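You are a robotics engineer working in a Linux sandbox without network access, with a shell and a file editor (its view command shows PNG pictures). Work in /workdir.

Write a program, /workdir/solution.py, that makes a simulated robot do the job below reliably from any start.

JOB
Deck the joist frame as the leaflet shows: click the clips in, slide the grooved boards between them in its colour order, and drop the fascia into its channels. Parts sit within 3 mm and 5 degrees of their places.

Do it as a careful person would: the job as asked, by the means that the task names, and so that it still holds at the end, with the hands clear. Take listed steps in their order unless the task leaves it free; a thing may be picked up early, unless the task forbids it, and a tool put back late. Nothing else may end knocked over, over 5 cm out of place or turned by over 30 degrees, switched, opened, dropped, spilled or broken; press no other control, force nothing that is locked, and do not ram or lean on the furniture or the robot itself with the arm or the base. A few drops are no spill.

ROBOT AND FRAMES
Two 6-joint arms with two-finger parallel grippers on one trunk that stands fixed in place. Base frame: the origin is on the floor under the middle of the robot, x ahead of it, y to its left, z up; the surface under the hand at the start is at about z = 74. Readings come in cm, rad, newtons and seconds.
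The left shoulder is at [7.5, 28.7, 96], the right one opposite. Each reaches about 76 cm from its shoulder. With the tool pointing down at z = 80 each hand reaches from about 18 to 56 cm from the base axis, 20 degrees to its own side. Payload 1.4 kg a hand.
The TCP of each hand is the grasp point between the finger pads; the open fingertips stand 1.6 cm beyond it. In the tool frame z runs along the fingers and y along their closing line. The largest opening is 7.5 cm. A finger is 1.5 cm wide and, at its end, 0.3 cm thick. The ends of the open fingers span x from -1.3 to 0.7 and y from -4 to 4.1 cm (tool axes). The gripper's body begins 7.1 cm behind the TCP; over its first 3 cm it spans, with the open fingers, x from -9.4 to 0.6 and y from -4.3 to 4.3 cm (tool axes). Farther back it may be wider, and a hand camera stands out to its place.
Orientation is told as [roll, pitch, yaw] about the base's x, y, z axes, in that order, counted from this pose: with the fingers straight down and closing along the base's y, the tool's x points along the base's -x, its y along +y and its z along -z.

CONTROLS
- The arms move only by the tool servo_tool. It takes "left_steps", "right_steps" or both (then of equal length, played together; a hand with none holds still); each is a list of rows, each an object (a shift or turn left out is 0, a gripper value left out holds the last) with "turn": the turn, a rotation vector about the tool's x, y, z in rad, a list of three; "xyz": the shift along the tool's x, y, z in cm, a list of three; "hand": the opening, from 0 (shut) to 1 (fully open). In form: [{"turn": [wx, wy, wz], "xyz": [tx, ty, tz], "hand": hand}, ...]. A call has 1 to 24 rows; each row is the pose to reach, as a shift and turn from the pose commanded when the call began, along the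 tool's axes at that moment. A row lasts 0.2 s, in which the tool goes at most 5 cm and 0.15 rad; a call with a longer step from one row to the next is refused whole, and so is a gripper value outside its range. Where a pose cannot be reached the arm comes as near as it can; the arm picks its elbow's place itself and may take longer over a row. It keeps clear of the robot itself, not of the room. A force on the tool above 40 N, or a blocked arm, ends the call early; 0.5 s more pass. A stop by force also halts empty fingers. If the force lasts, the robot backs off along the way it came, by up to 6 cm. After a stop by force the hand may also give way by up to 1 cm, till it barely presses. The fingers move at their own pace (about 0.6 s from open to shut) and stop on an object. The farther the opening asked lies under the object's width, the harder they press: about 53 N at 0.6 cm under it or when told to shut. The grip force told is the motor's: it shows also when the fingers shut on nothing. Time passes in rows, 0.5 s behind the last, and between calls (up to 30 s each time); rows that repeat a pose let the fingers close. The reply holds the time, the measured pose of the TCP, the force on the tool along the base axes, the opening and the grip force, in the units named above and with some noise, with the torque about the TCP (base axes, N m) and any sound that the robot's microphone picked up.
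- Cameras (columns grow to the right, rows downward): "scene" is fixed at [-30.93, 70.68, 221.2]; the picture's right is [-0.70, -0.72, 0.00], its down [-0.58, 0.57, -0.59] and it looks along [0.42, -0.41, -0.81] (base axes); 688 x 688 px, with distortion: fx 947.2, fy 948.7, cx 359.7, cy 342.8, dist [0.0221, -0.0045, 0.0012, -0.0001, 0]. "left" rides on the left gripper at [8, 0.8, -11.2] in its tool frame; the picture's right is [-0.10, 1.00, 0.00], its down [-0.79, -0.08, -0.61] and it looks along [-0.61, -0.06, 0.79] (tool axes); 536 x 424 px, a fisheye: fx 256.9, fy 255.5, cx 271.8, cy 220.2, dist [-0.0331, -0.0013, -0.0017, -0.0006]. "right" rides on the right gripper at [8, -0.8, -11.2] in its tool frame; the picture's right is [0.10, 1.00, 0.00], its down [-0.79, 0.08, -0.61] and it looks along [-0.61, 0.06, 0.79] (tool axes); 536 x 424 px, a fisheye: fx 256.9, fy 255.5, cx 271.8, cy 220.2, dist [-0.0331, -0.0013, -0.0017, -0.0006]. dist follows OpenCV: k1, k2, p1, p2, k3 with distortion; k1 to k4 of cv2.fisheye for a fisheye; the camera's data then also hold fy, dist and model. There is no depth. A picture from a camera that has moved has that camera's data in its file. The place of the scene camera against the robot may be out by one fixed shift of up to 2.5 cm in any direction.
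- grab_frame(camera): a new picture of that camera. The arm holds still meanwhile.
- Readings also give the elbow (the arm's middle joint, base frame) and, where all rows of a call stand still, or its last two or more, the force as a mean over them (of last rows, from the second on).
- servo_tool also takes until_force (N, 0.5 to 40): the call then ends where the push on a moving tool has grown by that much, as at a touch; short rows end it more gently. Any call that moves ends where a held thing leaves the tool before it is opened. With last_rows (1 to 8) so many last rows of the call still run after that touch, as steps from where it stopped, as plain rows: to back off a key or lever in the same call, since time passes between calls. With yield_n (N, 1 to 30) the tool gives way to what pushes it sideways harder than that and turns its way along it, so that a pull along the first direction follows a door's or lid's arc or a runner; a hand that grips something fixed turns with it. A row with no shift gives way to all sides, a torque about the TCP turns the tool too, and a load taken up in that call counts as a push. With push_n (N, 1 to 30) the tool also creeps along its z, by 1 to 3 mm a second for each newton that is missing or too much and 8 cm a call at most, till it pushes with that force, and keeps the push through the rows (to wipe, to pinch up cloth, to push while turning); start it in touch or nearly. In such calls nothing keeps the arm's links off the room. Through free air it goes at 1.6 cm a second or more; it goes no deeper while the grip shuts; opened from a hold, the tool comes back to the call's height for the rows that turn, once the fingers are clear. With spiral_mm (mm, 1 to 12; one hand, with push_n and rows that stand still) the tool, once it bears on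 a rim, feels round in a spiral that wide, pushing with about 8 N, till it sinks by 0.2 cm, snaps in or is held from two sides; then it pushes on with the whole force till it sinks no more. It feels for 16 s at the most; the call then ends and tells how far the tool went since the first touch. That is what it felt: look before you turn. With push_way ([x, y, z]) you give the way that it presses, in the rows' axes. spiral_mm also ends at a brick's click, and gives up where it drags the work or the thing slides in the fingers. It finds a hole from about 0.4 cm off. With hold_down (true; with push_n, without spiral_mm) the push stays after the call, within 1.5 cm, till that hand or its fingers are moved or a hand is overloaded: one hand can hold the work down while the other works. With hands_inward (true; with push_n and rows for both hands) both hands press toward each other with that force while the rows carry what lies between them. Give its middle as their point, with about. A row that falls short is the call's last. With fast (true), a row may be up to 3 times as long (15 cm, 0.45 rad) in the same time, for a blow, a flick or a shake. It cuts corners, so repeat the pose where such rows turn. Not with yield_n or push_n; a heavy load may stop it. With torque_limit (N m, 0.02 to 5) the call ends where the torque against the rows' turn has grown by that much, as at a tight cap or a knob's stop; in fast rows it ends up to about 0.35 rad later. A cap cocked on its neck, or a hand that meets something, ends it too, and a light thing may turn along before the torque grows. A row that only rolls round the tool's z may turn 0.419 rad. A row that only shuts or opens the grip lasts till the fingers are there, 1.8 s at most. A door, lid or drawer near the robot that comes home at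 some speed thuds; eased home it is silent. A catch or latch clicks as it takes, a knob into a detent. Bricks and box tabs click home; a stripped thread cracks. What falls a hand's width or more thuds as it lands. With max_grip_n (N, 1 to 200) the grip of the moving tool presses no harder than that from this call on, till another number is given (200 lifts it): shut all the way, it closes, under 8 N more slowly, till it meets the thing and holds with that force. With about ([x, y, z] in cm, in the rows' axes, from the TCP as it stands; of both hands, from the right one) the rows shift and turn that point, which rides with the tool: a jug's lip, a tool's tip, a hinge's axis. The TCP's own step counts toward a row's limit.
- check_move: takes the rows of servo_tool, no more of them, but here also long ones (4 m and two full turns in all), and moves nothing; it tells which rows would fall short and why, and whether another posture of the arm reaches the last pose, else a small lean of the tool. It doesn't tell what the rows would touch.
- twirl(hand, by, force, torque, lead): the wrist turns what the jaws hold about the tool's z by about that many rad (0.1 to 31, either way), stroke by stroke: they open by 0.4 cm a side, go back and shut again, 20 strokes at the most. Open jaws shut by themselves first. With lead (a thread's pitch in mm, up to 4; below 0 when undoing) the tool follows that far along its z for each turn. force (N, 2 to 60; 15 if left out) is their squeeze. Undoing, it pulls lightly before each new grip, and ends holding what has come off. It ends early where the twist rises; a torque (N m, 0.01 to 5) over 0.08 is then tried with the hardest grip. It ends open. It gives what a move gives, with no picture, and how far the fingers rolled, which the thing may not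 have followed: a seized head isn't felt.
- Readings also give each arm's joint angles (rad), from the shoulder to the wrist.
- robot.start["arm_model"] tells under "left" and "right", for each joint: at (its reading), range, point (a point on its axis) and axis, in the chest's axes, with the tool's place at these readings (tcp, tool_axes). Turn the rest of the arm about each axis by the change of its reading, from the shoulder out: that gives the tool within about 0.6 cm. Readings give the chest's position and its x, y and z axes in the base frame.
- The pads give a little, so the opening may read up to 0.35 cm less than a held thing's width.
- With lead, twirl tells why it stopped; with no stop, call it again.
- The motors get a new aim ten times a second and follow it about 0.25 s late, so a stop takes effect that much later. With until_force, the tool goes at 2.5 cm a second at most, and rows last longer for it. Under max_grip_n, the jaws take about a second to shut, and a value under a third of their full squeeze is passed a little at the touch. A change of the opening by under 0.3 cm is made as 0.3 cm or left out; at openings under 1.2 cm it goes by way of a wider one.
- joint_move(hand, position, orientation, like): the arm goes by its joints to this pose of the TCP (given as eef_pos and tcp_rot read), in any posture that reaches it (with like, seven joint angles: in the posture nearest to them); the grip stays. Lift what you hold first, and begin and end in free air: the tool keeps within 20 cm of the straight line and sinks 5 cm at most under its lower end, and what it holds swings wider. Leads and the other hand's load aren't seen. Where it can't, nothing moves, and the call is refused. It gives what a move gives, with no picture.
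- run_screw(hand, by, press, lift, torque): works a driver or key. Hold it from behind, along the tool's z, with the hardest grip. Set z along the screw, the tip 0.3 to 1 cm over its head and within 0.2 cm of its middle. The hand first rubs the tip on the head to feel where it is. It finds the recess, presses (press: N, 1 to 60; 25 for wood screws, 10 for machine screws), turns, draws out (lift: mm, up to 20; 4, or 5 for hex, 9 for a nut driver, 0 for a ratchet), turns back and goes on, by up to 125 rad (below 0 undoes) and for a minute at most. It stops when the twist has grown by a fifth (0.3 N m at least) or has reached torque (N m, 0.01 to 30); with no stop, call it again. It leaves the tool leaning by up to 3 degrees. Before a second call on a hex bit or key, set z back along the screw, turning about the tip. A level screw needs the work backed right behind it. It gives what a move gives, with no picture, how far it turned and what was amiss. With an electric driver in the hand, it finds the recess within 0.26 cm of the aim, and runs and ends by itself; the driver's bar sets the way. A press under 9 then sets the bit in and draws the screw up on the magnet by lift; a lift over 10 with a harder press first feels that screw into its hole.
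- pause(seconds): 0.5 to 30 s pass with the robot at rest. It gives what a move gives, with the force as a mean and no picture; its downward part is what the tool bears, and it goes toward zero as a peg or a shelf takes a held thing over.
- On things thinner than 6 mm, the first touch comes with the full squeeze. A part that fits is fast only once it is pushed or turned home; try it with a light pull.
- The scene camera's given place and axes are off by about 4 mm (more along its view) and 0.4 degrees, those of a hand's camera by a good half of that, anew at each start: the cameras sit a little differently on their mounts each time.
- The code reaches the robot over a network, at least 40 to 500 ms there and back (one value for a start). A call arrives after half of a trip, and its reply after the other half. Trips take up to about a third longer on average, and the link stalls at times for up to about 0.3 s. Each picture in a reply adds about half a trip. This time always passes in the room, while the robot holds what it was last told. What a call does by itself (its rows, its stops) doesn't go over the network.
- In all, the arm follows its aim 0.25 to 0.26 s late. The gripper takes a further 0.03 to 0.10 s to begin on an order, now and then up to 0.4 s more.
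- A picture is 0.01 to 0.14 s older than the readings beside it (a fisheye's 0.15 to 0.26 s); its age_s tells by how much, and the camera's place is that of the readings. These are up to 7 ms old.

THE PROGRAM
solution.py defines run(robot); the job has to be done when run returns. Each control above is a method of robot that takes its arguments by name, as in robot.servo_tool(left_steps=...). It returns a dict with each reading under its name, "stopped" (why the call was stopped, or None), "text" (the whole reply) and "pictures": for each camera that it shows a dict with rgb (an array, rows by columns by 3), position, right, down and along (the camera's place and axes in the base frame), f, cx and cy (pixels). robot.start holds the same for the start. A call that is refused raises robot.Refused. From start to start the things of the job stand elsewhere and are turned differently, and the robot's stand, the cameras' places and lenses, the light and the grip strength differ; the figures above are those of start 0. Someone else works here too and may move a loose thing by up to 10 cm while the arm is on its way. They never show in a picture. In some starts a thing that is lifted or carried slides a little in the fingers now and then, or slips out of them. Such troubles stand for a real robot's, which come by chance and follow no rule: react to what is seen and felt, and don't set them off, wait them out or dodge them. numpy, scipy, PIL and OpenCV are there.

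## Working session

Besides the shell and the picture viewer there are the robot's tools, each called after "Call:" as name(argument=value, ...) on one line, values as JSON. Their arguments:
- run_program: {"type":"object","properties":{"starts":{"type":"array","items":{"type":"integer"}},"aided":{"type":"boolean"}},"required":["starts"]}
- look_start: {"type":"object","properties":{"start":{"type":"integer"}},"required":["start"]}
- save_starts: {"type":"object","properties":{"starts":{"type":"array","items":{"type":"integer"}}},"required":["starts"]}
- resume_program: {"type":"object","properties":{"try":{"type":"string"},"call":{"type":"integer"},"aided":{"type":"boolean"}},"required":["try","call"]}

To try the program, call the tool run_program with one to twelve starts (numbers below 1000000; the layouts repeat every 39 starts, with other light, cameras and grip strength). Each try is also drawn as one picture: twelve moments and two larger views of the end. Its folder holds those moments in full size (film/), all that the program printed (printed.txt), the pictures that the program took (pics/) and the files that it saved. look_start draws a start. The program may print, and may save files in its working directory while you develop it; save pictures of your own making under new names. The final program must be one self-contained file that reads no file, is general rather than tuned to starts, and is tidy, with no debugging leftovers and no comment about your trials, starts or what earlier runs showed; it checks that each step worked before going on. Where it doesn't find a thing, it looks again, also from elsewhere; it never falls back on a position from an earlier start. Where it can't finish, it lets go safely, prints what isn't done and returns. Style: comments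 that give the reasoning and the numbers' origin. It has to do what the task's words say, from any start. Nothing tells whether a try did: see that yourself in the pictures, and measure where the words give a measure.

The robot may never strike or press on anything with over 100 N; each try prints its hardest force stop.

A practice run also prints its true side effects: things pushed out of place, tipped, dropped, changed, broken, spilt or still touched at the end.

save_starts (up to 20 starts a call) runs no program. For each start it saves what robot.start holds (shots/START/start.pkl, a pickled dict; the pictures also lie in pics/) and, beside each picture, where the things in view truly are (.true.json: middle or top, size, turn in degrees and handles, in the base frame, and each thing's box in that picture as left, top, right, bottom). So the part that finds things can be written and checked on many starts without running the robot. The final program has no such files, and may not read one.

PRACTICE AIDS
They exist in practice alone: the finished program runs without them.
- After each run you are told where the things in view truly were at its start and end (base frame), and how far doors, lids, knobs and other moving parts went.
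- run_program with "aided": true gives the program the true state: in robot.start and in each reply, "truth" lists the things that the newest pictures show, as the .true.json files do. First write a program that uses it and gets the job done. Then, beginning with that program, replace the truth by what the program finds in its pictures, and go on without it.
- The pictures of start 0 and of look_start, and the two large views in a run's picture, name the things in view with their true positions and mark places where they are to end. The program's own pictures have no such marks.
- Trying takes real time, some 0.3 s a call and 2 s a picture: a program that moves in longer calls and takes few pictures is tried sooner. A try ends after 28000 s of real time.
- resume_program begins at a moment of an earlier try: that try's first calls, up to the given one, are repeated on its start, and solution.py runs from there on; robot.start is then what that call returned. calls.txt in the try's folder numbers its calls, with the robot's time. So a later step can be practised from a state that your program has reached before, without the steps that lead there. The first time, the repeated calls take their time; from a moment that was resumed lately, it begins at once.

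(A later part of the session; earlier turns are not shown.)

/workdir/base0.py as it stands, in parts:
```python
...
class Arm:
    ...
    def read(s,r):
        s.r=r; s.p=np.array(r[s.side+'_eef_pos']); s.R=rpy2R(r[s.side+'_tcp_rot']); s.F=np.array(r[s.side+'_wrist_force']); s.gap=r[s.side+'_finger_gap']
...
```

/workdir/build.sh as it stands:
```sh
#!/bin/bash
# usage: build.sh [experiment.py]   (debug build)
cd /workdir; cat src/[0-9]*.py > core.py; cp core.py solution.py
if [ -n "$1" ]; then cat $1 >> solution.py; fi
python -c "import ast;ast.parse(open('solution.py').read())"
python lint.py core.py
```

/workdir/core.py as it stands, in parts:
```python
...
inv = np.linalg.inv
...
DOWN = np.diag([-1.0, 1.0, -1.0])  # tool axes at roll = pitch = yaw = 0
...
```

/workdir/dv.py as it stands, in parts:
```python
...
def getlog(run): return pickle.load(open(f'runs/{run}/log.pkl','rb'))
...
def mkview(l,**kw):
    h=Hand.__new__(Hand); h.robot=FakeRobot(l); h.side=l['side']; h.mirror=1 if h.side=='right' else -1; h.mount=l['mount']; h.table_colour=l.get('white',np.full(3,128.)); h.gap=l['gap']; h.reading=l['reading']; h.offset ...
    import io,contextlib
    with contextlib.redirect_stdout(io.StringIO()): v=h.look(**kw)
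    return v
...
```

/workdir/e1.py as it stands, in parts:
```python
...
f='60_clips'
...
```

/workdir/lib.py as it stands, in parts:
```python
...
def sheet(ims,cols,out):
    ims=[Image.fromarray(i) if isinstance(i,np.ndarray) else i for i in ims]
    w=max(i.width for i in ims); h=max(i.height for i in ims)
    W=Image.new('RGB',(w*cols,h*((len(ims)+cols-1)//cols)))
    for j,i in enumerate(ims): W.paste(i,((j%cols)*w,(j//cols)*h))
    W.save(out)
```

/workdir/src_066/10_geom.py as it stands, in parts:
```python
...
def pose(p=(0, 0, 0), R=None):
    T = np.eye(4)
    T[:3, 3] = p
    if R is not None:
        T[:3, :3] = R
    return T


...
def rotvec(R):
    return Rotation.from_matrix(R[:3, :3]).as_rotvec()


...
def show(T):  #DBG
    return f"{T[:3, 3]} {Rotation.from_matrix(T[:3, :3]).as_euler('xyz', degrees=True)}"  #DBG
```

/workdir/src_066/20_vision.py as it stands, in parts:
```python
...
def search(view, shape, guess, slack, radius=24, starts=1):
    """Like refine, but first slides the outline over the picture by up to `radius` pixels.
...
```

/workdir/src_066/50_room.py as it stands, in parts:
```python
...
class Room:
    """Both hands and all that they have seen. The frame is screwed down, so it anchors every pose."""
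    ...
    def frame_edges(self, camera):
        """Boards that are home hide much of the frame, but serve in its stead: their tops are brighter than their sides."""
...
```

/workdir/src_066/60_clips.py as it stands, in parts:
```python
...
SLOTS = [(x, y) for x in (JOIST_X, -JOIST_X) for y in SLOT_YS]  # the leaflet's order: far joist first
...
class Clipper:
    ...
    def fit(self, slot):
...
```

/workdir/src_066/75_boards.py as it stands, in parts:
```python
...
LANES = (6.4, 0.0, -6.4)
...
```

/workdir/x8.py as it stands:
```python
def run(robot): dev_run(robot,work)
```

Call:
run_program(starts=[1000,1001,1002,1003,1004,1005,1006,1007,1008,1009,1010,1011])

```text
start 1000: the program ran to its end; ended at 759 s after 412 calls; force stops 0; side effects: none; picture: runs/066_start1000/film.png
truly, at the start (base frame, cm): grey grooved board middle [61.4, 23.9, 75.2], turned -89.0 degrees; beige grooved board middle [55.1, 34.7, 75.2], turned -87.0 degrees; red grooved board middle [41.1, 27.0, 75.2], turned 7.0 degrees; white fascia board middle [35.8, -16.3, 77.7], turned -85.0 degrees; black deck clip middle [48.5, -24.9, 76.6], turned -79.0 degrees; black deck clip middle [49.2, -28.7, 76.6], turned -79.0 degrees; black deck clip middle [49.9, -32.4, 76.6], turned -79.0 degrees; black deck clip middle [50.6, -36.1, 76.6], turned -79.0 degrees; black deck clip middle [53.4, -24.0, 76.6], turned -79.0 degrees; black deck clip middle [54.1, -27.8, 76.6], turned -79.0 degrees; black deck clip middle [54.8, -31.5, 76.6], turned -79.0 degrees; black deck clip middle [55.5, -35.2, 76.6], turned -79.0 degrees; folded blue t-shirt middle [44.7, -65.2, 77.1], turned -89.0 degrees; folded blue t-shirt middle [45.0, -64.8, 75.0], turned -91.0 degrees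; clip holder middle [52.0, -30.1, 75.0], turned -79.0 degrees
truly, at the end (base frame, cm): grey grooved board middle [53.3, 6.4, 80.2], turned -90.0 degrees; beige grooved board middle [53.3, 0.0, 80.2], turned -90.0 degrees; red grooved board middle [53.3, -6.4, 80.2], turned 90.0 degrees; white fascia board middle [43.7, 0.0, 77.7], turned -90.0 degrees; black deck clip middle [58.2, 9.6, 79.6], turned -90.0 degrees; black deck clip middle [58.2, 3.2, 79.6], turned -91.0 degrees; black deck clip middle [58.2, -3.2, 79.6], turned -90.0 degrees; black deck clip middle [58.2, -9.6, 79.6], turned -91.0 degrees; black deck clip middle [48.2, 3.2, 79.6], turned -90.0 degrees; black deck clip middle [48.2, 9.6, 79.6], turned -91.0 degrees; black deck clip middle [48.2, -3.2, 79.6], turned -90.0 degrees; black deck clip middle [48.2, -9.6, 79.6], turned -91.0 degrees; clip holder middle [51.1, -30.1, 75.0], turned -79.0 degrees; orange border piece middle [47.2, 48.9, 75.1], turned -1.0 degrees; brown border piece middle [47.2, 55.5, 75.1], turned 1.0 degrees
The deck is done.

start 1001: the program ran to its end; ended at 1068 s after 479 calls; force stops 0; side effects: none; picture: runs/066_start1001/film.png
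truly, at the start (base frame, cm): grey grooved board middle [55.2, 37.1, 75.2], turned -82.0 degrees; beige grooved board middle [58.4, 49.9, 75.2], turned -94.0 degrees; red grooved board middle [33.6, 31.2, 75.2], turned -10.0 degrees; white fascia board middle [27.7, -5.3, 77.7], turned -71.0 degrees; black deck clip middle [40.4, -5.4, 76.6], turned -98.0 degrees; black deck clip middle [39.8, -9.2, 76.6], turned -98.0 degrees; black deck clip middle [39.2, -13.0, 76.6], turned -98.0 degrees; black deck clip middle [38.7, -16.7, 76.6], turned -98.0 degrees; black deck clip middle [45.3, -6.2, 76.6], turned -98.0 degrees; black deck clip middle [44.7, -9.9, 76.6], turned -98.0 degrees; black deck clip middle [44.2, -13.7, 76.6], turned -98.0 degrees; black deck clip middle [43.6, -17.4, 76.6], turned -98.0 degrees; folded blue t-shirt middle [39.8, -50.2, 77.1], turned -89.0 degrees; folded blue t-shirt middle [40.1, -49.8, 75.0], turned -91.0 degrees; clip holder middle [42.0, -11.4, 75.0], turned -98.0 degrees; deck leaflet middle [72.8, 7.3, 87.3], turned -103.0 degrees
truly, at the end (base frame, cm): grey grooved board middle [48.3, 21.4, 80.2], turned -90.0 degrees; beige grooved board middle [48.3, 15.0, 80.2], turned -90.0 degrees; red grooved board middle [48.3, 8.6, 80.2], turned 90.0 degrees; white fascia board middle [38.8, 15.1, 77.7], turned -90.0 degrees; black deck clip middle [53.2, 24.6, 79.6], turned -90.0 degrees; black deck clip middle [53.2, 11.8, 79.6], turned -90.0 degrees; black deck clip middle [43.2, 24.6, 79.6], turned -90.0 degrees; black deck clip middle [43.2, 5.4, 79.6], turned -91.0 degrees; black deck clip middle [53.2, 18.2, 79.6], turned -90.0 degrees; black deck clip middle [53.2, 5.4, 79.6], turned -90.0 degrees; black deck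 clip middle [43.2, 18.2, 79.6], turned -90.0 degrees; black deck clip middle [43.2, 11.8, 79.6], turned -90.0 degrees; clip holder middle [41.4, -11.0, 75.0], turned -98.0 degrees; folded blue t-shirt middle [39.8, -50.2, 77.1], turned -89.0 degrees; folded blue t-shirt middle [40.1, -49.8, 75.0], turned -91.0 degrees
Setback: what the left hand held has slipped out.
The deck is done.

start 1002: the program ran to its end; ended at 779 s after 396 calls; force stops 0; side effects: none; picture: runs/066_start1002/film.png
truly, at the start (base frame, cm): grey grooved board middle [58.7, 26.5, 75.2], turned -94.0 degrees; beige grooved board middle [60.8, 36.8, 75.2], turned 91.0 degrees; red grooved board middle [38.5, 34.8, 75.2], turned -37.0 degrees; white fascia board middle [36.8, -16.2, 77.7], turned -95.0 degrees; black deck clip middle [51.6, -15.6, 76.6], turned -110.0 degrees; black deck clip middle [50.3, -19.2, 76.6], turned -110.0 degrees; black deck clip middle [49.1, -22.8, 76.6], turned -110.0 degrees; black deck clip middle [47.8, -26.3, 76.6], turned -110.0 degrees; black deck clip middle [56.3, -17.3, 76.6], turned -110.0 degrees; black deck clip middle [55.1, -20.9, 76.6], turned -110.0 degrees; black deck clip middle [53.8, -24.4, 76.6], turned -110.0 degrees; black deck clip middle [52.5, -28.0, 76.6], turned -110.0 degrees; folded blue t-shirt middle [44.8, -60.2, 77.1], turned -89.0 degrees; folded blue t-shirt middle [45.1, -59.8, 75.0], turned -91.0 degrees; clip holder middle [52.1, -21.8, 75.0], turned -110.0 degrees
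truly, at the end (base frame, cm): grey grooved board middle [53.2, 11.4, 80.2], turned -90.0 degrees; beige grooved board middle [53.2, 5.0, 80.2], turned 90.0 degrees; red grooved board middle [53.2, -1.4, 80.2], turned -90.0 degrees; white fascia board middle [43.8, 5.1, 77.7], turned -90.0 degrees; black deck clip middle [58.2, 14.6, 79.6], turned -90.0 degrees; black deck clip middle [58.2, -4.6, 79.6], turned -90.0 degrees; black deck clip middle [48.2, 14.6, 79.6], turned -90.0 degrees; black deck clip middle [58.2, 8.2, 79.6], turned -90.0 degrees; black deck clip middle [58.2, 1.8, 79.6], turned -91.0 degrees; black deck clip middle [48.2, 8.2, 79.6], turned -91.0 degrees; black deck clip middle [48.2, 1.8, 79.6], turned -91.0 degrees; black deck clip middle [48.2, -4.6, 79.6], turned -90.0 degrees; clip holder middle [51.3, -22.0, 75.0], turned -109.0 degrees; orange border piece middle [47.2, 53.9, 75.1], turned -1.0 degrees; folded blue t-shirt middle [44.8, -60.2, 77.1], turned -89.0 degrees; folded blue t-shirt middle [45.1, -59.8, 75.0], turned -91.0 degrees
The deck is done.

start 1003: the program ran to its end; ended at 688 s after 358 calls; force stops 0; side effects: none; picture: runs/066_start1003/film.png
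truly, at the start (base frame, cm): grey grooved board middle [49.0, 15.6, 75.2], turned -85.0 degrees; beige grooved board middle [56.5, 29.8, 75.2], turned -87.0 degrees; red grooved board middle [29.0, 17.9, 75.2], turned 16.0 degrees; white fascia board middle [28.8, -30.0, 77.7], turned -83.0 degrees; black deck clip middle [50.3, -27.5, 76.6], turned -111.0 degrees; black deck clip middle [48.9, -31.0, 76.6], turned -111.0 degrees; black deck clip middle [47.5, -34.6, 76.6], turned -111.0 degrees; black deck clip middle [46.1, -38.1, 76.6], turned -111.0 degrees; black deck clip middle [54.9, -29.3, 76.6], turned -111.0 degrees; black deck clip middle [53.6, -32.8, 76.6], turned -111.0 degrees; black deck clip middle [52.2, -36.4, 76.6], turned -111.0 degrees; black deck clip middle [50.8, -39.9, 76.6], turned -111.0 degrees; clip holder middle [50.5, -33.7, 75.0], turned -111.0 degrees; folded blue t-shirt middle [39.7, -70.2, 77.1], turned -89.0 degrees; folded blue t-shirt middle [40.0, -69.8, 75.0], turned -91.0 degrees
truly, at the end (base frame, cm): grey grooved board middle [48.3, 1.3, 80.2], turned -90.0 degrees; beige grooved board middle [48.3, -5.0, 80.2], turned -90.0 degrees; red grooved board middle [48.3, -11.3, 80.2], turned -90.0 degrees; white fascia board middle [38.8, -4.9, 77.7], turned 90.0 degrees; black deck clip middle [53.2, 4.6, 79.6], turned -90.0 degrees; black deck clip middle [53.2, -1.8, 79.6], turned -90.0 degrees; black deck clip middle [53.2, -8.2, 79.6], turned -90.0 degrees; black deck clip middle [53.2, -14.6, 79.6], turned -90.0 degrees; black deck clip middle [43.2, 4.6, 79.6], turned -90.0 degrees; black deck clip middle [43.2, -1.8, 79.6], turned -90.0 degrees; black deck clip middle [43.2, -8.2, 79.6], turned -90.0 degrees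; black deck clip middle [43.2, -14.6, 79.6], turned -90.0 degrees; clip holder middle [49.8, -33.5, 75.0], turned -111.0 degrees; orange border piece middle [42.2, 43.9, 75.1], turned -1.0 degrees; brown border piece middle [42.2, 50.5, 75.1], turned 1.0 degrees; orange border piece middle [58.2, 43.9, 75.1], turned -1.0 degrees
Setback: the grey board is not where it was.
The deck is done.

start 1004: the program ran to its end; ended at 821 s after 395 calls; force stops 0; side effects: none; picture: runs/066_start1004/film.png
truly, at the start (base frame, cm): grey grooved board middle [47.7, 32.5, 75.2], turned -89.0 degrees; beige grooved board middle [48.0, 42.7, 75.2], turned -101.0 degrees; red grooved board middle [23.8, 26.0, 75.2], turned -15.0 degrees; white fascia board middle [24.8, -14.0, 77.7], turned -103.0 degrees; black deck clip middle [37.7, -12.4, 76.6], turned -67.0 degrees; black deck clip middle [39.1, -15.9, 76.6], turned -67.0 degrees; black deck clip middle [40.6, -19.4, 76.6], turned -67.0 degrees; black deck clip middle [42.1, -22.9, 76.6], turned -67.0 degrees; black deck clip middle [42.3, -10.5, 76.6], turned -67.0 degrees; black deck clip middle [43.7, -14.0, 76.6], turned -67.0 degrees; black deck clip middle [45.2, -17.5, 76.6], turned -67.0 degrees; black deck clip middle [46.7, -21.0, 76.6], turned -67.0 degrees; clip holder middle [42.2, -16.7, 75.0], turned -67.0 degrees; deck leaflet middle [67.1, 6.2, 87.3], turned -94.0 degrees
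truly, at the end (base frame, cm): grey grooved board middle [43.2, 16.5, 80.2], turned -90.0 degrees; beige grooved board middle [43.3, 10.1, 80.2], turned -90.0 degrees; red grooved board middle [43.3, 3.6, 80.2], turned 90.0 degrees; white fascia board middle [33.8, 10.0, 77.7], turned -90.0 degrees; black deck clip middle [48.2, 19.6, 79.6], turned -90.0 degrees; black deck clip middle [48.2, 6.8, 79.6], turned -90.0 degrees; black deck clip middle [48.2, 0.4, 79.6], turned -90.0 degrees; black deck clip middle [48.2, 13.2, 79.6], turned -91.0 degrees; black deck clip middle [38.2, 19.6, 79.6], turned -89.0 degrees; black deck clip middle [38.2, 13.2, 79.6], turned -90.0 degrees; black deck clip middle [38.2, 6.8, 79.6], turned -90.0 degrees; black deck clip middle [38.2, 0.4, 79.6], turned -90.0 degrees; clip holder middle [41.5, -16.8, 75.0], turned -68.0 degrees; folded blue t-shirt middle [34.8, -55.2, 77.1], turned -89.0 degrees; folded blue t-shirt middle [35.1, -54.8, 75.0], turned -91.0 degrees; orange border piece middle [37.2, 58.9, 75.1], turned -1.0 degrees
The deck is done.

start 1005: the program ran to its end; ended at 763 s after 403 calls; force stops 0; side effects: none; picture: runs/066_start1005/film.png
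truly, at the start (base frame, cm): grey grooved board middle [46.2, 31.5, 75.2], turned -97.0 degrees; beige grooved board middle [50.8, 41.1, 75.2], turned -93.0 degrees; red grooved board middle [32.9, 37.4, 75.2], turned 0.0 degrees; white fascia board middle [23.6, -16.8, 77.7], turned -82.0 degrees; black deck clip middle [35.2, -13.0, 76.6], turned -74.0 degrees; black deck clip middle [36.2, -16.7, 76.6], turned -74.0 degrees; black deck clip middle [37.3, -20.3, 76.6], turned -74.0 degrees; black deck clip middle [38.4, -23.9, 76.6], turned -74.0 degrees; black deck clip middle [40.0, -11.6, 76.6], turned -74.0 degrees; black deck clip middle [41.0, -15.2, 76.6], turned -74.0 degrees; black deck clip middle [42.1, -18.9, 76.6], turned -74.0 degrees; black deck clip middle [43.2, -22.5, 76.6], turned -74.0 degrees; clip holder middle [39.2, -17.8, 75.0], turned -74.0 degrees; deck leaflet middle [68.7, 11.2, 87.3], turned -92.0 degrees; folded blue t-shirt middle [34.8, -55.2, 77.1], turned -89.0 degrees; folded blue t-shirt middle [35.1, -54.8, 75.0], turned -91.0 degrees
truly, at the end (base frame, cm): grey grooved board middle [43.2, 16.4, 80.2], turned -90.0 degrees; beige grooved board middle [43.2, 10.0, 80.2], turned -90.0 degrees; red grooved board middle [43.2, 3.6, 80.2], turned -90.0 degrees; white fascia board middle [33.8, 10.1, 77.7], turned -90.0 degrees; black deck clip middle [48.2, 19.6, 79.6], turned -90.0 degrees; black deck clip middle [48.2, 6.8, 79.6], turned -90.0 degrees; black deck clip middle [48.2, 0.4, 79.6], turned -91.0 degrees; black deck clip middle [38.2, 19.6, 79.6], turned -90.0 degrees; black deck clip middle [48.2, 13.2, 79.6], turned -90.0 degrees; black deck clip middle [38.2, 13.2, 79.6], turned -90.0 degrees; black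 deck clip middle [38.2, 6.8, 79.6], turned -90.0 degrees; black deck clip middle [38.2, 0.4, 79.6], turned -90.0 degrees; clip holder middle [38.9, -17.9, 75.0], turned -73.0 degrees; folded blue t-shirt middle [34.8, -55.2, 77.1], turned -89.0 degrees; folded blue t-shirt middle [35.1, -54.8, 75.0], turned -91.0 degrees; orange border piece middle [37.2, 58.9, 75.1], turned -1.0 degrees
Setback: what the left hand held has slipped out.
The deck is done.

start 1006: the program ran to its end; ended at 850 s after 436 calls; force stops 0; side effects: none; picture: runs/066_start1006/film.png
truly, at the start (base frame, cm): grey grooved board middle [48.4, 31.8, 75.2], turned -101.0 degrees; beige grooved board middle [49.3, 42.2, 75.2], turned -96.0 degrees; red grooved board middle [28.5, 37.9, 75.2], turned 17.0 degrees; white fascia board middle [26.3, -8.3, 77.7], turned -60.0 degrees; black deck clip middle [48.1, -12.5, 76.6], turned -105.0 degrees; black deck clip middle [47.1, -16.2, 76.6], turned -105.0 degrees; black deck clip middle [46.2, -19.9, 76.6], turned -105.0 degrees; black deck clip middle [45.2, -23.6, 76.6], turned -105.0 degrees; black deck clip middle [52.9, -13.8, 76.6], turned -105.0 degrees; black deck clip middle [52.0, -17.5, 76.6], turned -105.0 degrees; black deck clip middle [51.0, -21.1, 76.6], turned -105.0 degrees; black deck clip middle [50.0, -24.8, 76.6], turned -105.0 degrees; folded blue t-shirt middle [34.8, -55.2, 77.1], turned -89.0 degrees; folded blue t-shirt middle [35.1, -54.8, 75.0], turned -91.0 degrees; deck leaflet middle [68.6, 13.8, 87.3], turned -91.0 degrees; clip holder middle [49.1, -18.7, 75.0], turned -105.0 degrees
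truly, at the end (base frame, cm): grey grooved board middle [43.3, 16.5, 80.2], turned -90.0 degrees; beige grooved board middle [43.2, 10.0, 80.2], turned -90.0 degrees; red grooved board middle [43.2, 3.7, 80.2], turned 90.0 degrees; white fascia board middle [33.7, 10.0, 77.7], turned -90.0 degrees; black deck clip middle [48.2, 19.6, 79.6], turned -89.0 degrees; black deck clip middle [48.2, 6.8, 79.6], turned -90.0 degrees; black deck clip middle [48.2, 0.4, 79.6], turned -90.0 degrees; black deck clip middle [38.2, 19.6, 79.6], turned -90.0 degrees; black deck clip middle [48.2, 13.2, 79.6], turned -90.0 degrees; black deck clip middle [38.2, 13.2, 79.6], turned -90.0 degrees; black deck clip middle [38.2, 6.8, 79.6], turned -90.0 degrees; black deck clip middle [38.2, 0.4, 79.6], turned -90.0 degrees; clip holder middle [48.2, -18.4, 75.0], turned -104.0 degrees; folded blue t-shirt middle [34.8, -55.2, 77.1], turned -89.0 degrees; folded blue t-shirt middle [35.1, -54.8, 75.0], turned -91.0 degrees; orange border piece middle [37.2, 58.9, 75.1], turned -1.0 degrees
Setback: the left arm was stopped on its way.
Setback: the left arm was stopped on its way.
The deck is done.

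start 1007: the program ran to its end; ended at 685 s after 356 calls; force stops 0; side effects: none; picture: runs/066_start1007/film.png
truly, at the start (base frame, cm): grey grooved board middle [61.5, 20.7, 75.2], turned -95.0 degrees; beige grooved board middle [67.4, 30.9, 75.2], turned -103.0 degrees; red grooved board middle [37.6, 27.1, 75.2], turned -62.0 degrees; white fascia board middle [30.6, -24.2, 77.7], turned -86.0 degrees; black deck clip middle [41.9, -24.6, 76.6], turned -74.0 degrees; black deck clip middle [43.0, -28.2, 76.6], turned -74.0 degrees; black deck clip middle [44.0, -31.9, 76.6], turned -74.0 degrees; black deck clip middle [45.1, -35.5, 76.6], turned -74.0 degrees; black deck clip middle [46.7, -23.2, 76.6], turned -74.0 degrees; black deck clip middle [47.8, -26.8, 76.6], turned -74.0 degrees; black deck clip middle [48.8, -30.5, 76.6], turned -74.0 degrees; black deck clip middle [49.9, -34.1, 76.6], turned -74.0 degrees; clip holder middle [45.9, -29.3, 75.0], turned -74.0 degrees
truly, at the end (base frame, cm): grey grooved board middle [53.3, 6.4, 80.2], turned -90.0 degrees; beige grooved board middle [53.3, 0.0, 80.2], turned -90.0 degrees; red grooved board middle [53.3, -6.4, 80.2], turned -90.0 degrees; white fascia board middle [43.8, 0.0, 77.7], turned 90.0 degrees; black deck clip middle [58.2, 9.6, 79.6], turned -90.0 degrees; black deck clip middle [58.2, -3.2, 79.6], turned -91.0 degrees; black deck clip middle [58.2, -9.6, 79.6], turned -91.0 degrees; black deck clip middle [58.2, 3.2, 79.6], turned -91.0 degrees; black deck clip middle [48.2, 3.2, 79.6], turned -90.0 degrees; black deck clip middle [48.2, -3.2, 79.6], turned -90.0 degrees; black deck clip middle [48.2, 9.6, 79.6], turned -90.0 degrees; black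 deck clip middle [48.2, -9.6, 79.6], turned -91.0 degrees; clip holder middle [45.2, -29.4, 75.0], turned -73.0 degrees; orange border piece middle [47.2, 48.9, 75.1], turned -1.0 degrees; brown border piece middle [47.2, 55.5, 75.1], turned 1.0 degrees
The deck is done.

start 1008: the program ran to its end; ended at 1010 s after 497 calls; force stops 0; side effects: none; picture: runs/066_start1008/film.png
truly, at the start (base frame, cm): grey grooved board middle [59.1, 25.7, 75.2], turned -81.0 degrees; beige grooved board middle [59.4, 37.6, 75.2], turned 103.0 degrees; red grooved board middle [37.5, 22.5, 75.2], turned 99.0 degrees; white fascia board middle [33.8, -17.6, 77.7], turned -75.0 degrees; black deck clip middle [48.8, -16.2, 76.6], turned -109.0 degrees; black deck clip middle [47.5, -19.8, 76.6], turned -109.0 degrees; black deck clip middle [46.3, -23.4, 76.6], turned -109.0 degrees; black deck clip middle [45.0, -27.0, 76.6], turned -109.0 degrees; black deck clip middle [53.5, -17.9, 76.6], turned -109.0 degrees; black deck clip middle [52.2, -21.5, 76.6], turned -109.0 degrees; black deck clip middle [51.0, -25.1, 76.6], turned -109.0 degrees; black deck clip middle [49.7, -28.6, 76.6], turned -109.0 degrees; clip holder middle [49.2, -22.4, 75.0], turned -109.0 degrees
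truly, at the end (base frame, cm): grey grooved board middle [53.3, 11.4, 80.2], turned -90.0 degrees; beige grooved board middle [53.3, 5.0, 80.2], turned 90.0 degrees; red grooved board middle [53.2, -1.4, 80.2], turned 90.0 degrees; white fascia board middle [43.7, 5.0, 77.7], turned -90.0 degrees; black deck clip middle [58.2, 14.6, 79.6], turned -89.0 degrees; black deck clip middle [58.2, -4.6, 79.6], turned -91.0 degrees; black deck clip middle [58.2, 1.8, 79.6], turned -89.0 degrees; black deck clip middle [48.2, 14.6, 79.6], turned -89.0 degrees; black deck clip middle [58.2, 8.2, 79.6], turned -91.0 degrees; black deck clip middle [48.2, 8.2, 79.6], turned -90.0 degrees; black deck clip middle [48.2, 1.8, 79.6], turned -90.0 degrees; black deck clip middle [48.2, -4.6, 79.6], turned -89.0 degrees; clip holder middle [48.3, -22.7, 75.0], turned -109.0 degrees; orange border piece middle [47.2, 53.9, 75.1], turned -1.0 degrees; folded blue t-shirt middle [44.7, -60.2, 77.1], turned -89.0 degrees; folded blue t-shirt middle [45.0, -59.8, 75.0], turned -91.0 degrees
Setback: a clip has come unclicked.
The deck is done.

start 1009: the program ran to its end; ended at 876 s after 423 calls; force stops 0; side effects: none; picture: runs/066_start1009/film.png
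truly, at the start (base frame, cm): grey grooved board middle [51.4, 32.9, 75.2], turned -87.0 degrees; beige grooved board middle [62.9, 42.4, 75.2], turned -78.0 degrees; red grooved board middle [29.2, 39.0, 75.2], turned 24.0 degrees; white fascia board middle [26.5, -7.3, 77.7], turned -91.0 degrees; black deck clip middle [41.1, -15.3, 76.6], turned -104.0 degrees; black deck clip middle [40.2, -18.9, 76.6], turned -104.0 degrees; black deck clip middle [39.3, -22.6, 76.6], turned -104.0 degrees; black deck clip middle [38.3, -26.3, 76.6], turned -104.0 degrees; black deck clip middle [46.0, -16.5, 76.6], turned -104.0 degrees; black deck clip middle [45.0, -20.2, 76.6], turned -104.0 degrees; black deck clip middle [44.1, -23.8, 76.6], turned -104.0 degrees; black deck clip middle [43.2, -27.5, 76.6], turned -104.0 degrees; folded blue t-shirt middle [39.8, -55.2, 77.1], turned -89.0 degrees; folded blue t-shirt middle [40.1, -54.8, 75.0], turned -91.0 degrees; clip holder middle [42.2, -21.4, 75.0], turned -104.0 degrees
truly, at the end (base frame, cm): grey grooved board middle [48.2, 16.4, 80.2], turned -90.0 degrees; beige grooved board middle [48.3, 10.0, 80.2], turned -90.0 degrees; red grooved board middle [48.3, 3.6, 80.2], turned 90.0 degrees; white fascia board middle [38.8, 10.0, 77.7], turned -90.0 degrees; black deck clip middle [53.2, 19.6, 79.6], turned -90.0 degrees; black deck clip middle [53.2, 0.4, 79.6], turned -90.0 degrees; black deck clip middle [43.2, 19.6, 79.6], turned -90.0 degrees; black deck clip middle [53.2, 6.8, 79.6], turned -90.0 degrees; black deck clip middle [53.2, 13.2, 79.6], turned -89.0 degrees; black deck clip middle [43.2, 13.2, 79.6], turned -90.0 degrees; black deck clip middle [43.2, 6.8, 79.6], turned -90.0 degrees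; black deck clip middle [43.2, 0.4, 79.6], turned -90.0 degrees; clip holder middle [41.8, -21.0, 75.0], turned -103.0 degrees; folded blue t-shirt middle [39.8, -55.2, 77.1], turned -89.0 degrees; folded blue t-shirt middle [40.1, -54.8, 75.0], turned -91.0 degrees; orange border piece middle [42.2, 58.9, 75.1], turned -1.0 degrees
The deck is done.

start 1010: the program ran to its end; ended at 1130 s after 677 calls; force stops 0; side effects: none; picture: runs/066_start1010/film.png
truly, at the start (base frame, cm): grey grooved board middle [50.6, 21.6, 75.2], turned -95.0 degrees; beige grooved board middle [54.9, 31.9, 75.2], turned -105.0 degrees; red grooved board middle [22.8, 16.4, 75.2], turned 9.0 degrees; white fascia board middle [27.3, -25.6, 77.7], turned -90.0 degrees; black deck clip middle [35.4, -27.0, 76.6], turned -74.0 degrees; black deck clip middle [36.5, -30.7, 76.6], turned -74.0 degrees; black deck clip middle [37.5, -34.3, 76.6], turned -74.0 degrees; black deck clip middle [38.6, -38.0, 76.6], turned -74.0 degrees; black deck clip middle [40.2, -25.6, 76.6], turned -74.0 degrees; black deck clip middle [41.3, -29.3, 76.6], turned -74.0 degrees; black deck clip middle [42.3, -32.9, 76.6], turned -74.0 degrees; black deck clip middle [43.4, -36.6, 76.6], turned -74.0 degrees; clip holder middle [39.4, -31.8, 75.0], turned -74.0 degrees; folded blue t-shirt middle [34.7, -65.2, 77.1], turned -89.0 degrees; folded blue t-shirt middle [35.0, -64.8, 75.0], turned -91.0 degrees
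truly, at the end (base frame, cm): grey grooved board middle [43.3, 6.4, 80.2], turned -90.0 degrees; beige grooved board middle [38.5, 0.0, 80.2], turned -93.0 degrees; red grooved board middle [22.8, 16.4, 75.2], turned 9.0 degrees; white fascia board middle [27.3, -25.6, 77.7], turned -90.0 degrees; black deck clip middle [38.2, -9.6, 79.6], turned -91.0 degrees; black deck clip middle [38.2, 3.2, 79.6], turned -90.0 degrees; black deck clip middle [48.2, 3.2, 79.6], turned -90.0 degrees; black deck clip middle [48.2, 9.6, 79.6], turned -91.0 degrees; black deck clip middle [48.2, -3.2, 79.6], turned -90.0 degrees; black deck clip middle [48.2, -9.6, 79.6], turned -91.0 degrees; black deck clip middle [38.2, 9.6, 79.6], turned -90.0 degrees; black deck clip middle [38.2, -3.2, 79.6], turned -90.0 degrees; clip holder middle [39.0, -31.9, 75.0], turned -74.0 degrees; orange border piece middle [37.2, 48.9, 75.1], turned -1.0 degrees; brown border piece middle [37.2, 55.5, 75.1], turned 1.0 degrees; orange border piece middle [53.2, 48.9, 75.1], turned -1.0 degrees
Setback: the beige board stops short of the back stop.
Setback: the beige board stops short of the back stop.
Setback: the beige board stops short of the back stop.
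Setback: the beige board stops short of the back stop.
Setback: the beige board stops short of the back stop.
Setback: the beige board stops short of the back stop.
Not done: the beige board, the red board, the fascia.

start 1011: the program ran to its end; ended at 819 s after 408 calls; force stops 0; side effects: none; picture: runs/066_start1011/film.png
truly, at the start (base frame, cm): grey grooved board middle [45.7, 17.4, 75.2], turned -88.0 degrees; beige grooved board middle [51.2, 27.6, 75.2], turned -109.0 degrees; red grooved board middle [30.0, 21.3, 75.2], turned -10.0 degrees; white fascia board middle [24.9, -25.5, 77.7], turned -61.0 degrees; black deck clip middle [41.2, -28.7, 76.6], turned -105.0 degrees; black deck clip middle [40.2, -32.4, 76.6], turned -105.0 degrees; black deck clip middle [39.2, -36.1, 76.6], turned -105.0 degrees; black deck clip middle [38.3, -39.8, 76.6], turned -105.0 degrees; black deck clip middle [46.1, -30.0, 76.6], turned -105.0 degrees; black deck clip middle [45.1, -33.7, 76.6], turned -105.0 degrees; black deck clip middle [44.1, -37.4, 76.6], turned -105.0 degrees; black deck clip middle [43.1, -41.1, 76.6], turned -105.0 degrees; folded blue t-shirt middle [34.7, -70.2, 77.1], turned -89.0 degrees; folded blue t-shirt middle [35.0, -69.8, 75.0], turned -91.0 degrees; clip holder middle [42.2, -34.9, 75.0], turned -105.0 degrees; deck leaflet middle [66.1, -10.1, 87.3], turned -88.0 degrees
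truly, at the end (base frame, cm): grey grooved board middle [43.2, 1.4, 80.2], turned -90.0 degrees; beige grooved board middle [43.2, -5.0, 80.2], turned -90.0 degrees; red grooved board middle [43.2, -11.4, 80.2], turned -90.0 degrees; white fascia board middle [33.8, -5.0, 77.7], turned 90.0 degrees; black deck clip middle [48.2, 4.6, 79.6], turned -91.0 degrees; black deck clip middle [48.2, -1.8, 79.6], turned -90.0 degrees; black deck clip middle [48.2, -8.2, 79.6], turned -91.0 degrees; black deck clip middle [48.2, -14.6, 79.6], turned -91.0 degrees; black deck clip middle [38.2, 4.6, 79.6], turned -90.0 degrees; black deck clip middle [38.2, -1.8, 79.6], turned -90.0 degrees; black deck clip middle [38.2, -8.2, 79.6], turned -90.0 degrees; black deck clip middle [38.2, -14.6, 79.6], turned -91.0 degrees; clip holder middle [41.4, -34.7, 75.0], turned -105.0 degrees; orange border piece middle [37.2, 43.9, 75.1], turned -1.0 degrees; brown border piece middle [37.2, 50.5, 75.1], turned 1.0 degrees; orange border piece middle [53.2, 43.9, 75.1], turned -1.0 degrees
Setback: what the left hand held has slipped out.
Setback: what the right hand held has slipped out.
The deck is done.
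```

```bash
cd /workdir && ls runs/066_start1010/pics | wc -l && ls runs/066_start1010/pics | tail -4 && sed -n '250,330p' runs/066_start1010/calls.txt | cut -c1-110 | head -5; python - <<'P'
from PIL import Image
import glob, numpy as np
fs=sorted(glob.glob('runs/066_start1010/pics/*.png'))
print(len(fs)); print([f.split('/')[-1] for f in fs[-130::6]])
P
```

```text
314
720_right.json
720_right.png
727_right.json
727_right.png
250 452.3 s servo_tool
251 452.3 s grab_frame
252 455.2 s servo_tool
253 455.3 s grab_frame
254 461.0 s servo_tool
157
['094_right.png', '118_right.png', '136_right.png', '161_right.png', '183_right.png', '205_right.png', '227_left.png', '246_right.png', '273_left.png', '291_right.png', '315_right.png', '335_right.png', '362_right.png', '398_right.png', '419_right.png', '452_right.png', '492_right.png', '534_right.png', '575_right.png', '619_right.png', '670_right.png', '711_right.png']
```

```bash
cd /workdir && python - <<'P'
from PIL import Image
import glob, numpy as np, cv2
from lib import sheet
fs=[f for f in sorted(glob.glob('runs/066_start1010/pics/*.png')) if int(f.split('/')[-1][:3])>=335][:16]
ims=[]
for f in fs[2:14]:
    im=np.array(Image.open(f).convert('RGB'))[::-1,::-1]
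    im=cv2.resize(im[130:380,20:300],None,fx=1.3,fy=1.3,interpolation=cv2.INTER_CUBIC).copy()
    cv2.putText(im,f.split('/')[-1][:3],(4,16),0,.6,(0,0,255),2); ims.append(im)
sheet(ims,4,'v/a.png')
P
```

```text
(no output)
```

View /workdir/v/a.png

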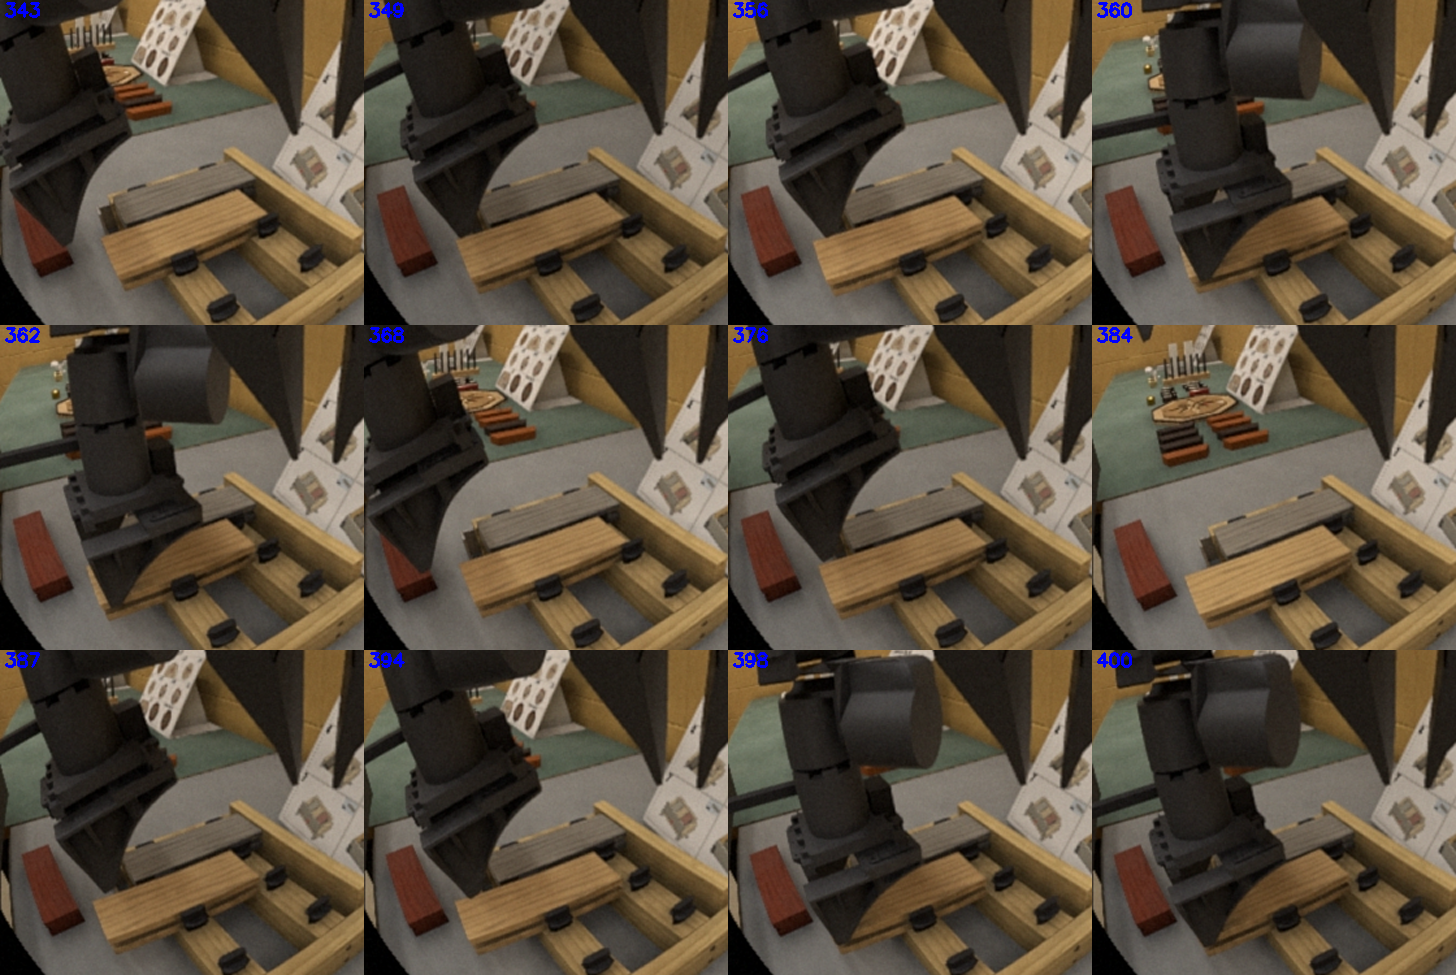

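```bash
cd /workdir && ./build.sh x8.py
```

```text
(no output)
```

Call:
run_program(starts=[1010,1006], aided=true)

```text
start 1010: the program ran to its end; ended at 748 s after 419 calls; force stops 0; side effects: none; picture: runs/067_start1010/film.png
truly, at the start (base frame, cm): grey grooved board middle [50.6, 21.6, 75.2], turned -95.0 degrees; beige grooved board middle [54.9, 31.9, 75.2], turned -105.0 degrees; red grooved board middle [22.8, 16.4, 75.2], turned 9.0 degrees; white fascia board middle [27.3, -25.6, 77.7], turned -90.0 degrees; black deck clip middle [35.4, -27.0, 76.6], turned -74.0 degrees; black deck clip middle [36.5, -30.7, 76.6], turned -74.0 degrees; black deck clip middle [37.5, -34.3, 76.6], turned -74.0 degrees; black deck clip middle [38.6, -38.0, 76.6], turned -74.0 degrees; black deck clip middle [40.2, -25.6, 76.6], turned -74.0 degrees; black deck clip middle [41.3, -29.3, 76.6], turned -74.0 degrees; black deck clip middle [42.3, -32.9, 76.6], turned -74.0 degrees; black deck clip middle [43.4, -36.6, 76.6], turned -74.0 degrees; clip holder middle [39.4, -31.8, 75.0], turned -74.0 degrees; folded blue t-shirt middle [34.7, -65.2, 77.1], turned -89.0 degrees; folded blue t-shirt middle [35.0, -64.8, 75.0], turned -91.0 degrees
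truly, at the end (base frame, cm): grey grooved board middle [43.2, 6.4, 80.2], turned -91.0 degrees; beige grooved board middle [43.3, 0.0, 80.2], turned -90.0 degrees; red grooved board middle [43.2, -6.4, 80.2], turned 90.0 degrees; white fascia board middle [33.8, 0.0, 77.7], turned -90.0 degrees; black deck clip middle [38.2, -9.6, 79.6], turned -90.0 degrees; black deck clip middle [38.2, 3.2, 79.6], turned -90.0 degrees; black deck clip middle [48.2, 3.2, 79.6], turned -90.0 degrees; black deck clip middle [48.2, 9.6, 79.6], turned -91.0 degrees; black deck clip middle [48.2, -3.2, 79.6], turned -90.0 degrees; black deck clip middle [48.2, -9.6, 79.6], turned -90.0 degrees; black deck clip middle [38.2, 9.6, 79.6], turned -90.0 degrees; black deck clip middle [38.2, -3.2, 79.6], turned -90.0 degrees; clip holder middle [39.0, -31.8, 75.0], turned -75.0 degrees; orange border piece middle [37.2, 48.9, 75.1], turned -1.0 degrees; brown border piece middle [37.2, 55.5, 75.1], turned 1.0 degrees; orange border piece middle [53.2, 48.9, 75.1], turned -1.0 degrees
! rim
! ledge caught [ 3.32 -0.03  0.02]
! 548.4 563.5 the fingers do not get astride the red board
! []
 126 pics 563s

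start 1006: the program ran to its end; ended at 753 s after 376 calls; force stops 0; side effects: none; picture: runs/067_start1006/film.png
truly, at the start (base frame, cm): grey grooved board middle [48.4, 31.8, 75.2], turned -101.0 degrees; beige grooved board middle [49.3, 42.2, 75.2], turned -96.0 degrees; red grooved board middle [28.5, 37.9, 75.2], turned 17.0 degrees; white fascia board middle [26.3, -8.3, 77.7], turned -60.0 degrees; black deck clip middle [48.1, -12.5, 76.6], turned -105.0 degrees; black deck clip middle [47.1, -16.2, 76.6], turned -105.0 degrees; black deck clip middle [46.2, -19.9, 76.6], turned -105.0 degrees; black deck clip middle [45.2, -23.6, 76.6], turned -105.0 degrees; black deck clip middle [52.9, -13.8, 76.6], turned -105.0 degrees; black deck clip middle [52.0, -17.5, 76.6], turned -105.0 degrees; black deck clip middle [51.0, -21.1, 76.6], turned -105.0 degrees; black deck clip middle [50.0, -24.8, 76.6], turned -105.0 degrees; folded blue t-shirt middle [34.8, -55.2, 77.1], turned -89.0 degrees; folded blue t-shirt middle [35.1, -54.8, 75.0], turned -91.0 degrees; deck leaflet middle [68.6, 13.8, 87.3], turned -91.0 degrees; clip holder middle [49.1, -18.7, 75.0], turned -105.0 degrees
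truly, at the end (base frame, cm): grey grooved board middle [43.3, 16.5, 80.2], turned -90.0 degrees; beige grooved board middle [43.2, 10.0, 80.2], turned -89.0 degrees; red grooved board middle [43.2, 3.6, 80.2], turned 91.0 degrees; white fascia board middle [31.5, -14.2, 77.7], turned -60.0 degrees; black deck clip middle [48.2, 19.6, 79.6], turned -89.0 degrees; black deck clip middle [48.2, 6.8, 79.6], turned -90.0 degrees; black deck clip middle [48.2, 0.4, 79.6], turned -90.0 degrees; black deck clip middle [38.2, 19.6, 79.6], turned -90.0 degrees; black deck clip middle [48.2, 13.2, 79.6], turned -90.0 degrees; black deck clip middle [38.2, 13.2, 79.6], turned -90.0 degrees; black deck clip middle [38.2, 6.8, 79.6], turned -90.0 degrees; black deck clip middle [38.2, 0.4, 79.6], turned -91.0 degrees; clip holder middle [48.5, -18.9, 75.0], turned -105.0 degrees; folded blue t-shirt middle [34.8, -55.2, 77.1], turned -89.0 degrees; folded blue t-shirt middle [35.1, -54.8, 75.0], turned -91.0 degrees; orange border piece middle [37.2, 58.9, 75.1], turned -1.0 degrees
! rim
! ledge caught [ 3.18 -0.05 -0.07]
! ledge caught [ 3.28 -0.04  0.08]
! 655.1 651.0 the fascia has been moved
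! 673.1 668.8 the fascia has been moved
! 691.1 686.8 the fascia has been moved
! 709.2 705.0 the fascia has been moved
! 727.5 723.2 the fascia has been moved
! 745.7 741.4 the fascia has been moved
! ['the fascia']
 113 pics 545s
```

```bash
cd /workdir && n=$(grep -n "673.1 668.8" runs/067_start1006/trace.txt | cut -d: -f1); sed -n "$((n-42)),$((n))p" runs/067_start1006/trace.txt | cut -c1-170 | grep -v "^   [lr] t="; grep -n "RELOCATE fascia\|  put " runs/067_start1006/trace.txt | cut -c1-150
```

```text
   pic 95 left
   pic 96 right
   frame 0.97/176 offset [ 0.16  0.24 -0.73] twist [ 1.33  4.07 -0.42]
   frame 0.95/162 offset [-0.08  0.16  0.12] twist [ 0.38 -0.05  1.53]
   review fascia [1.]
   review clip holder [1.   0.99]
FETCH fascia left 3 (np.float64(0.43328579816277163), 180) (0.0, 180)
   pic 97 left
   frame 0.97/72 BAD offset [ 0.16  0.24 -0.73] twist [ 1.33  4.07 -0.42]
   fascia 0.99/116 moved [ 2.44 -2.56 -1.1 ] [ 3.88 -2.14 -0.08]
   at [ 29.36 -15.63  81.5 ] [  0.     0.   -60.21] twist [ 1.33  4.07 -0.42]
Setback: the fascia has been moved.
! 655.1 651.0 the fascia has been moved
   pic 98 left
   pic 99 right
   frame 0.97/172 offset [ 0.14  0.14 -0.79] twist [ 0.99  4.33 -0.34]
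   frame 0.94/160 offset [-0.    0.08  0.1 ] twist [0.49 0.03 1.35]
   review fascia [0.21]
   review clip holder [1.   0.98]
   fascia 1.00/164 like [0.99]
   fascia 0.87/164 like [0.99]
   fascia 0.84/164 like [0.98]
   fascia 0.84/148 like [0.99]
   fascia 0.74/164 like [0.97]
spotted fascia [ 31.75 -14.19  81.5 ] [  0.     0.   -60.27]
FETCH fascia left 3 (np.float64(0.40480633367204893), 0) (0.0, 180)
   pic 100 left
   frame 0.96/72 BAD offset [ 0.14  0.14 -0.79] twist [ 0.99  4.33 -0.34]
   fascia 0.96/112 moved [ 2.62 -2.91 -1.05] [ 4.43 -2.16  0.11]
   at [ 29.23 -15.63  81.5 ] [  0.     0.   -60.16] twist [ 0.99  4.33 -0.34]
Setback: the fascia has been moved.
! 673.1 668.8 the fascia has been moved
374:RELOCATE fascia right 3 1.598255835041132 [-12.  -24.    2.5] [  0.   0. 120.]
395:  put [-0.22 -0.19  0.46] [-0.53  0.8  -0.14]
```

```bash
cd /workdir && grep -h "frame [01]\.[0-9]*/[0-9]* BAD" runs/0[3-6]*/trace.txt | awk '{split($2,a,"/"); if (a[1]>0.7 && a[2]>40) print a[1],a[2]}' | sort | uniq -c | sort -k2 -r | head -30 | tr '\n' ';'; echo; grep -l "frame 0\.[89][0-9]/\([4-9][0-9]\|1[01][0-9]\) BAD" runs/0[3-6]*/trace.txt | tr '\n' ' '; echo; cat > q28.py <<'P'
from dv import *
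import glob,re
# how far the hands stray from their readings, by accepted frame fits
O=[]
for f in glob.glob('runs/0[56]*/trace.txt'):
    for m in re.finditer(r'frame ([\d.]+)/(\d+) offset \[([^\]]*)\] twist \[([^\]]*)\]',open(f).read()):
        O.append([float(m[1]),int(m[2])]+[float(x) for x in m[3].split()]+[float(x) for x in m[4].split()])
O=np.array(O); print(len(O)); 
for q in (.5,.9,.99,.999,1): print(q,np.quantile(np.abs(O[O[:,1]>120,2:]),q,axis=0).round(2))
L=getlog('067_start1006'); l=L[97]; v=mkview(l)
room=Room.__new__(Room); room.frame=[x for x in L if 'frame' in x][-1]['frame']; room.parked=[]; room.clicked=list(SLOTS); room.laid={a:0 for a in LANES}
cam=l['pose']@l['mount']; fit=search(v,room.frame_edges(cam),inv(cam)@room.frame,(1,1,1,3,3,3),starts=8)
T=room.frame@inv(l['mount']@fit.T); print(fit.share,fit.count,(T-l['reading'])[:3,3],np.degrees(rotvec(T[:3,:3]@l['reading'][:3,:3].T)),show(l['reading']@pose(R=DOWN)))
P
python q28.py
```

```text
      1 1.00 73;      1 1.00 57;      3 1.00 54;      1 1.00 44;      1 0.99 71;      1 0.98 59;      1 0.98 202;      1 0.98 108;      1 0.97 72;      1 0.97 69;      1 0.97 203;      3 0.96 72;      1 0.96 173;      3 0.95 173;      3 0.94 72;      1 0.94 228;      1 0.94 199;      2 0.94 173;      1 0.93 73;      1 0.92 65;      1 0.92 176;      1 0.92 167;      1 0.91 205;      1 0.91 201;      1 0.91 199;      1 0.91 197;      1 0.91 185;      1 0.91 182;      1 0.91 180;      1 0.89 186;
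runs/050_start207/trace.txt runs/053_start226/trace.txt runs/057_start300/trace.txt runs/059_start317/trace.txt runs/059_start324/trace.txt runs/059_start325/trace.txt runs/060_start306/trace.txt runs/063_start248/trace.txt runs/067_start1006/trace.txt 
6780
0.5 [0.16 0.39 0.32 1.39 1.53 1.36]
0.9 [0.43 0.9  0.78 3.47 3.48 3.3 ]
0.99 [0.76 1.51 1.18 5.36 4.84 4.67]
0.999 [1.44 1.79 1.72 6.11 6.47 5.57]
1 [2.11 2.22 1.99 6.21 6.84 5.74]
0.9722222222222222 72 [ 1.46  1.79 -0.56] [ 4.15  1.29 -0.15] [ 32.04 -14.67  88.23] [  3.5  -18.91 -60.22]
```

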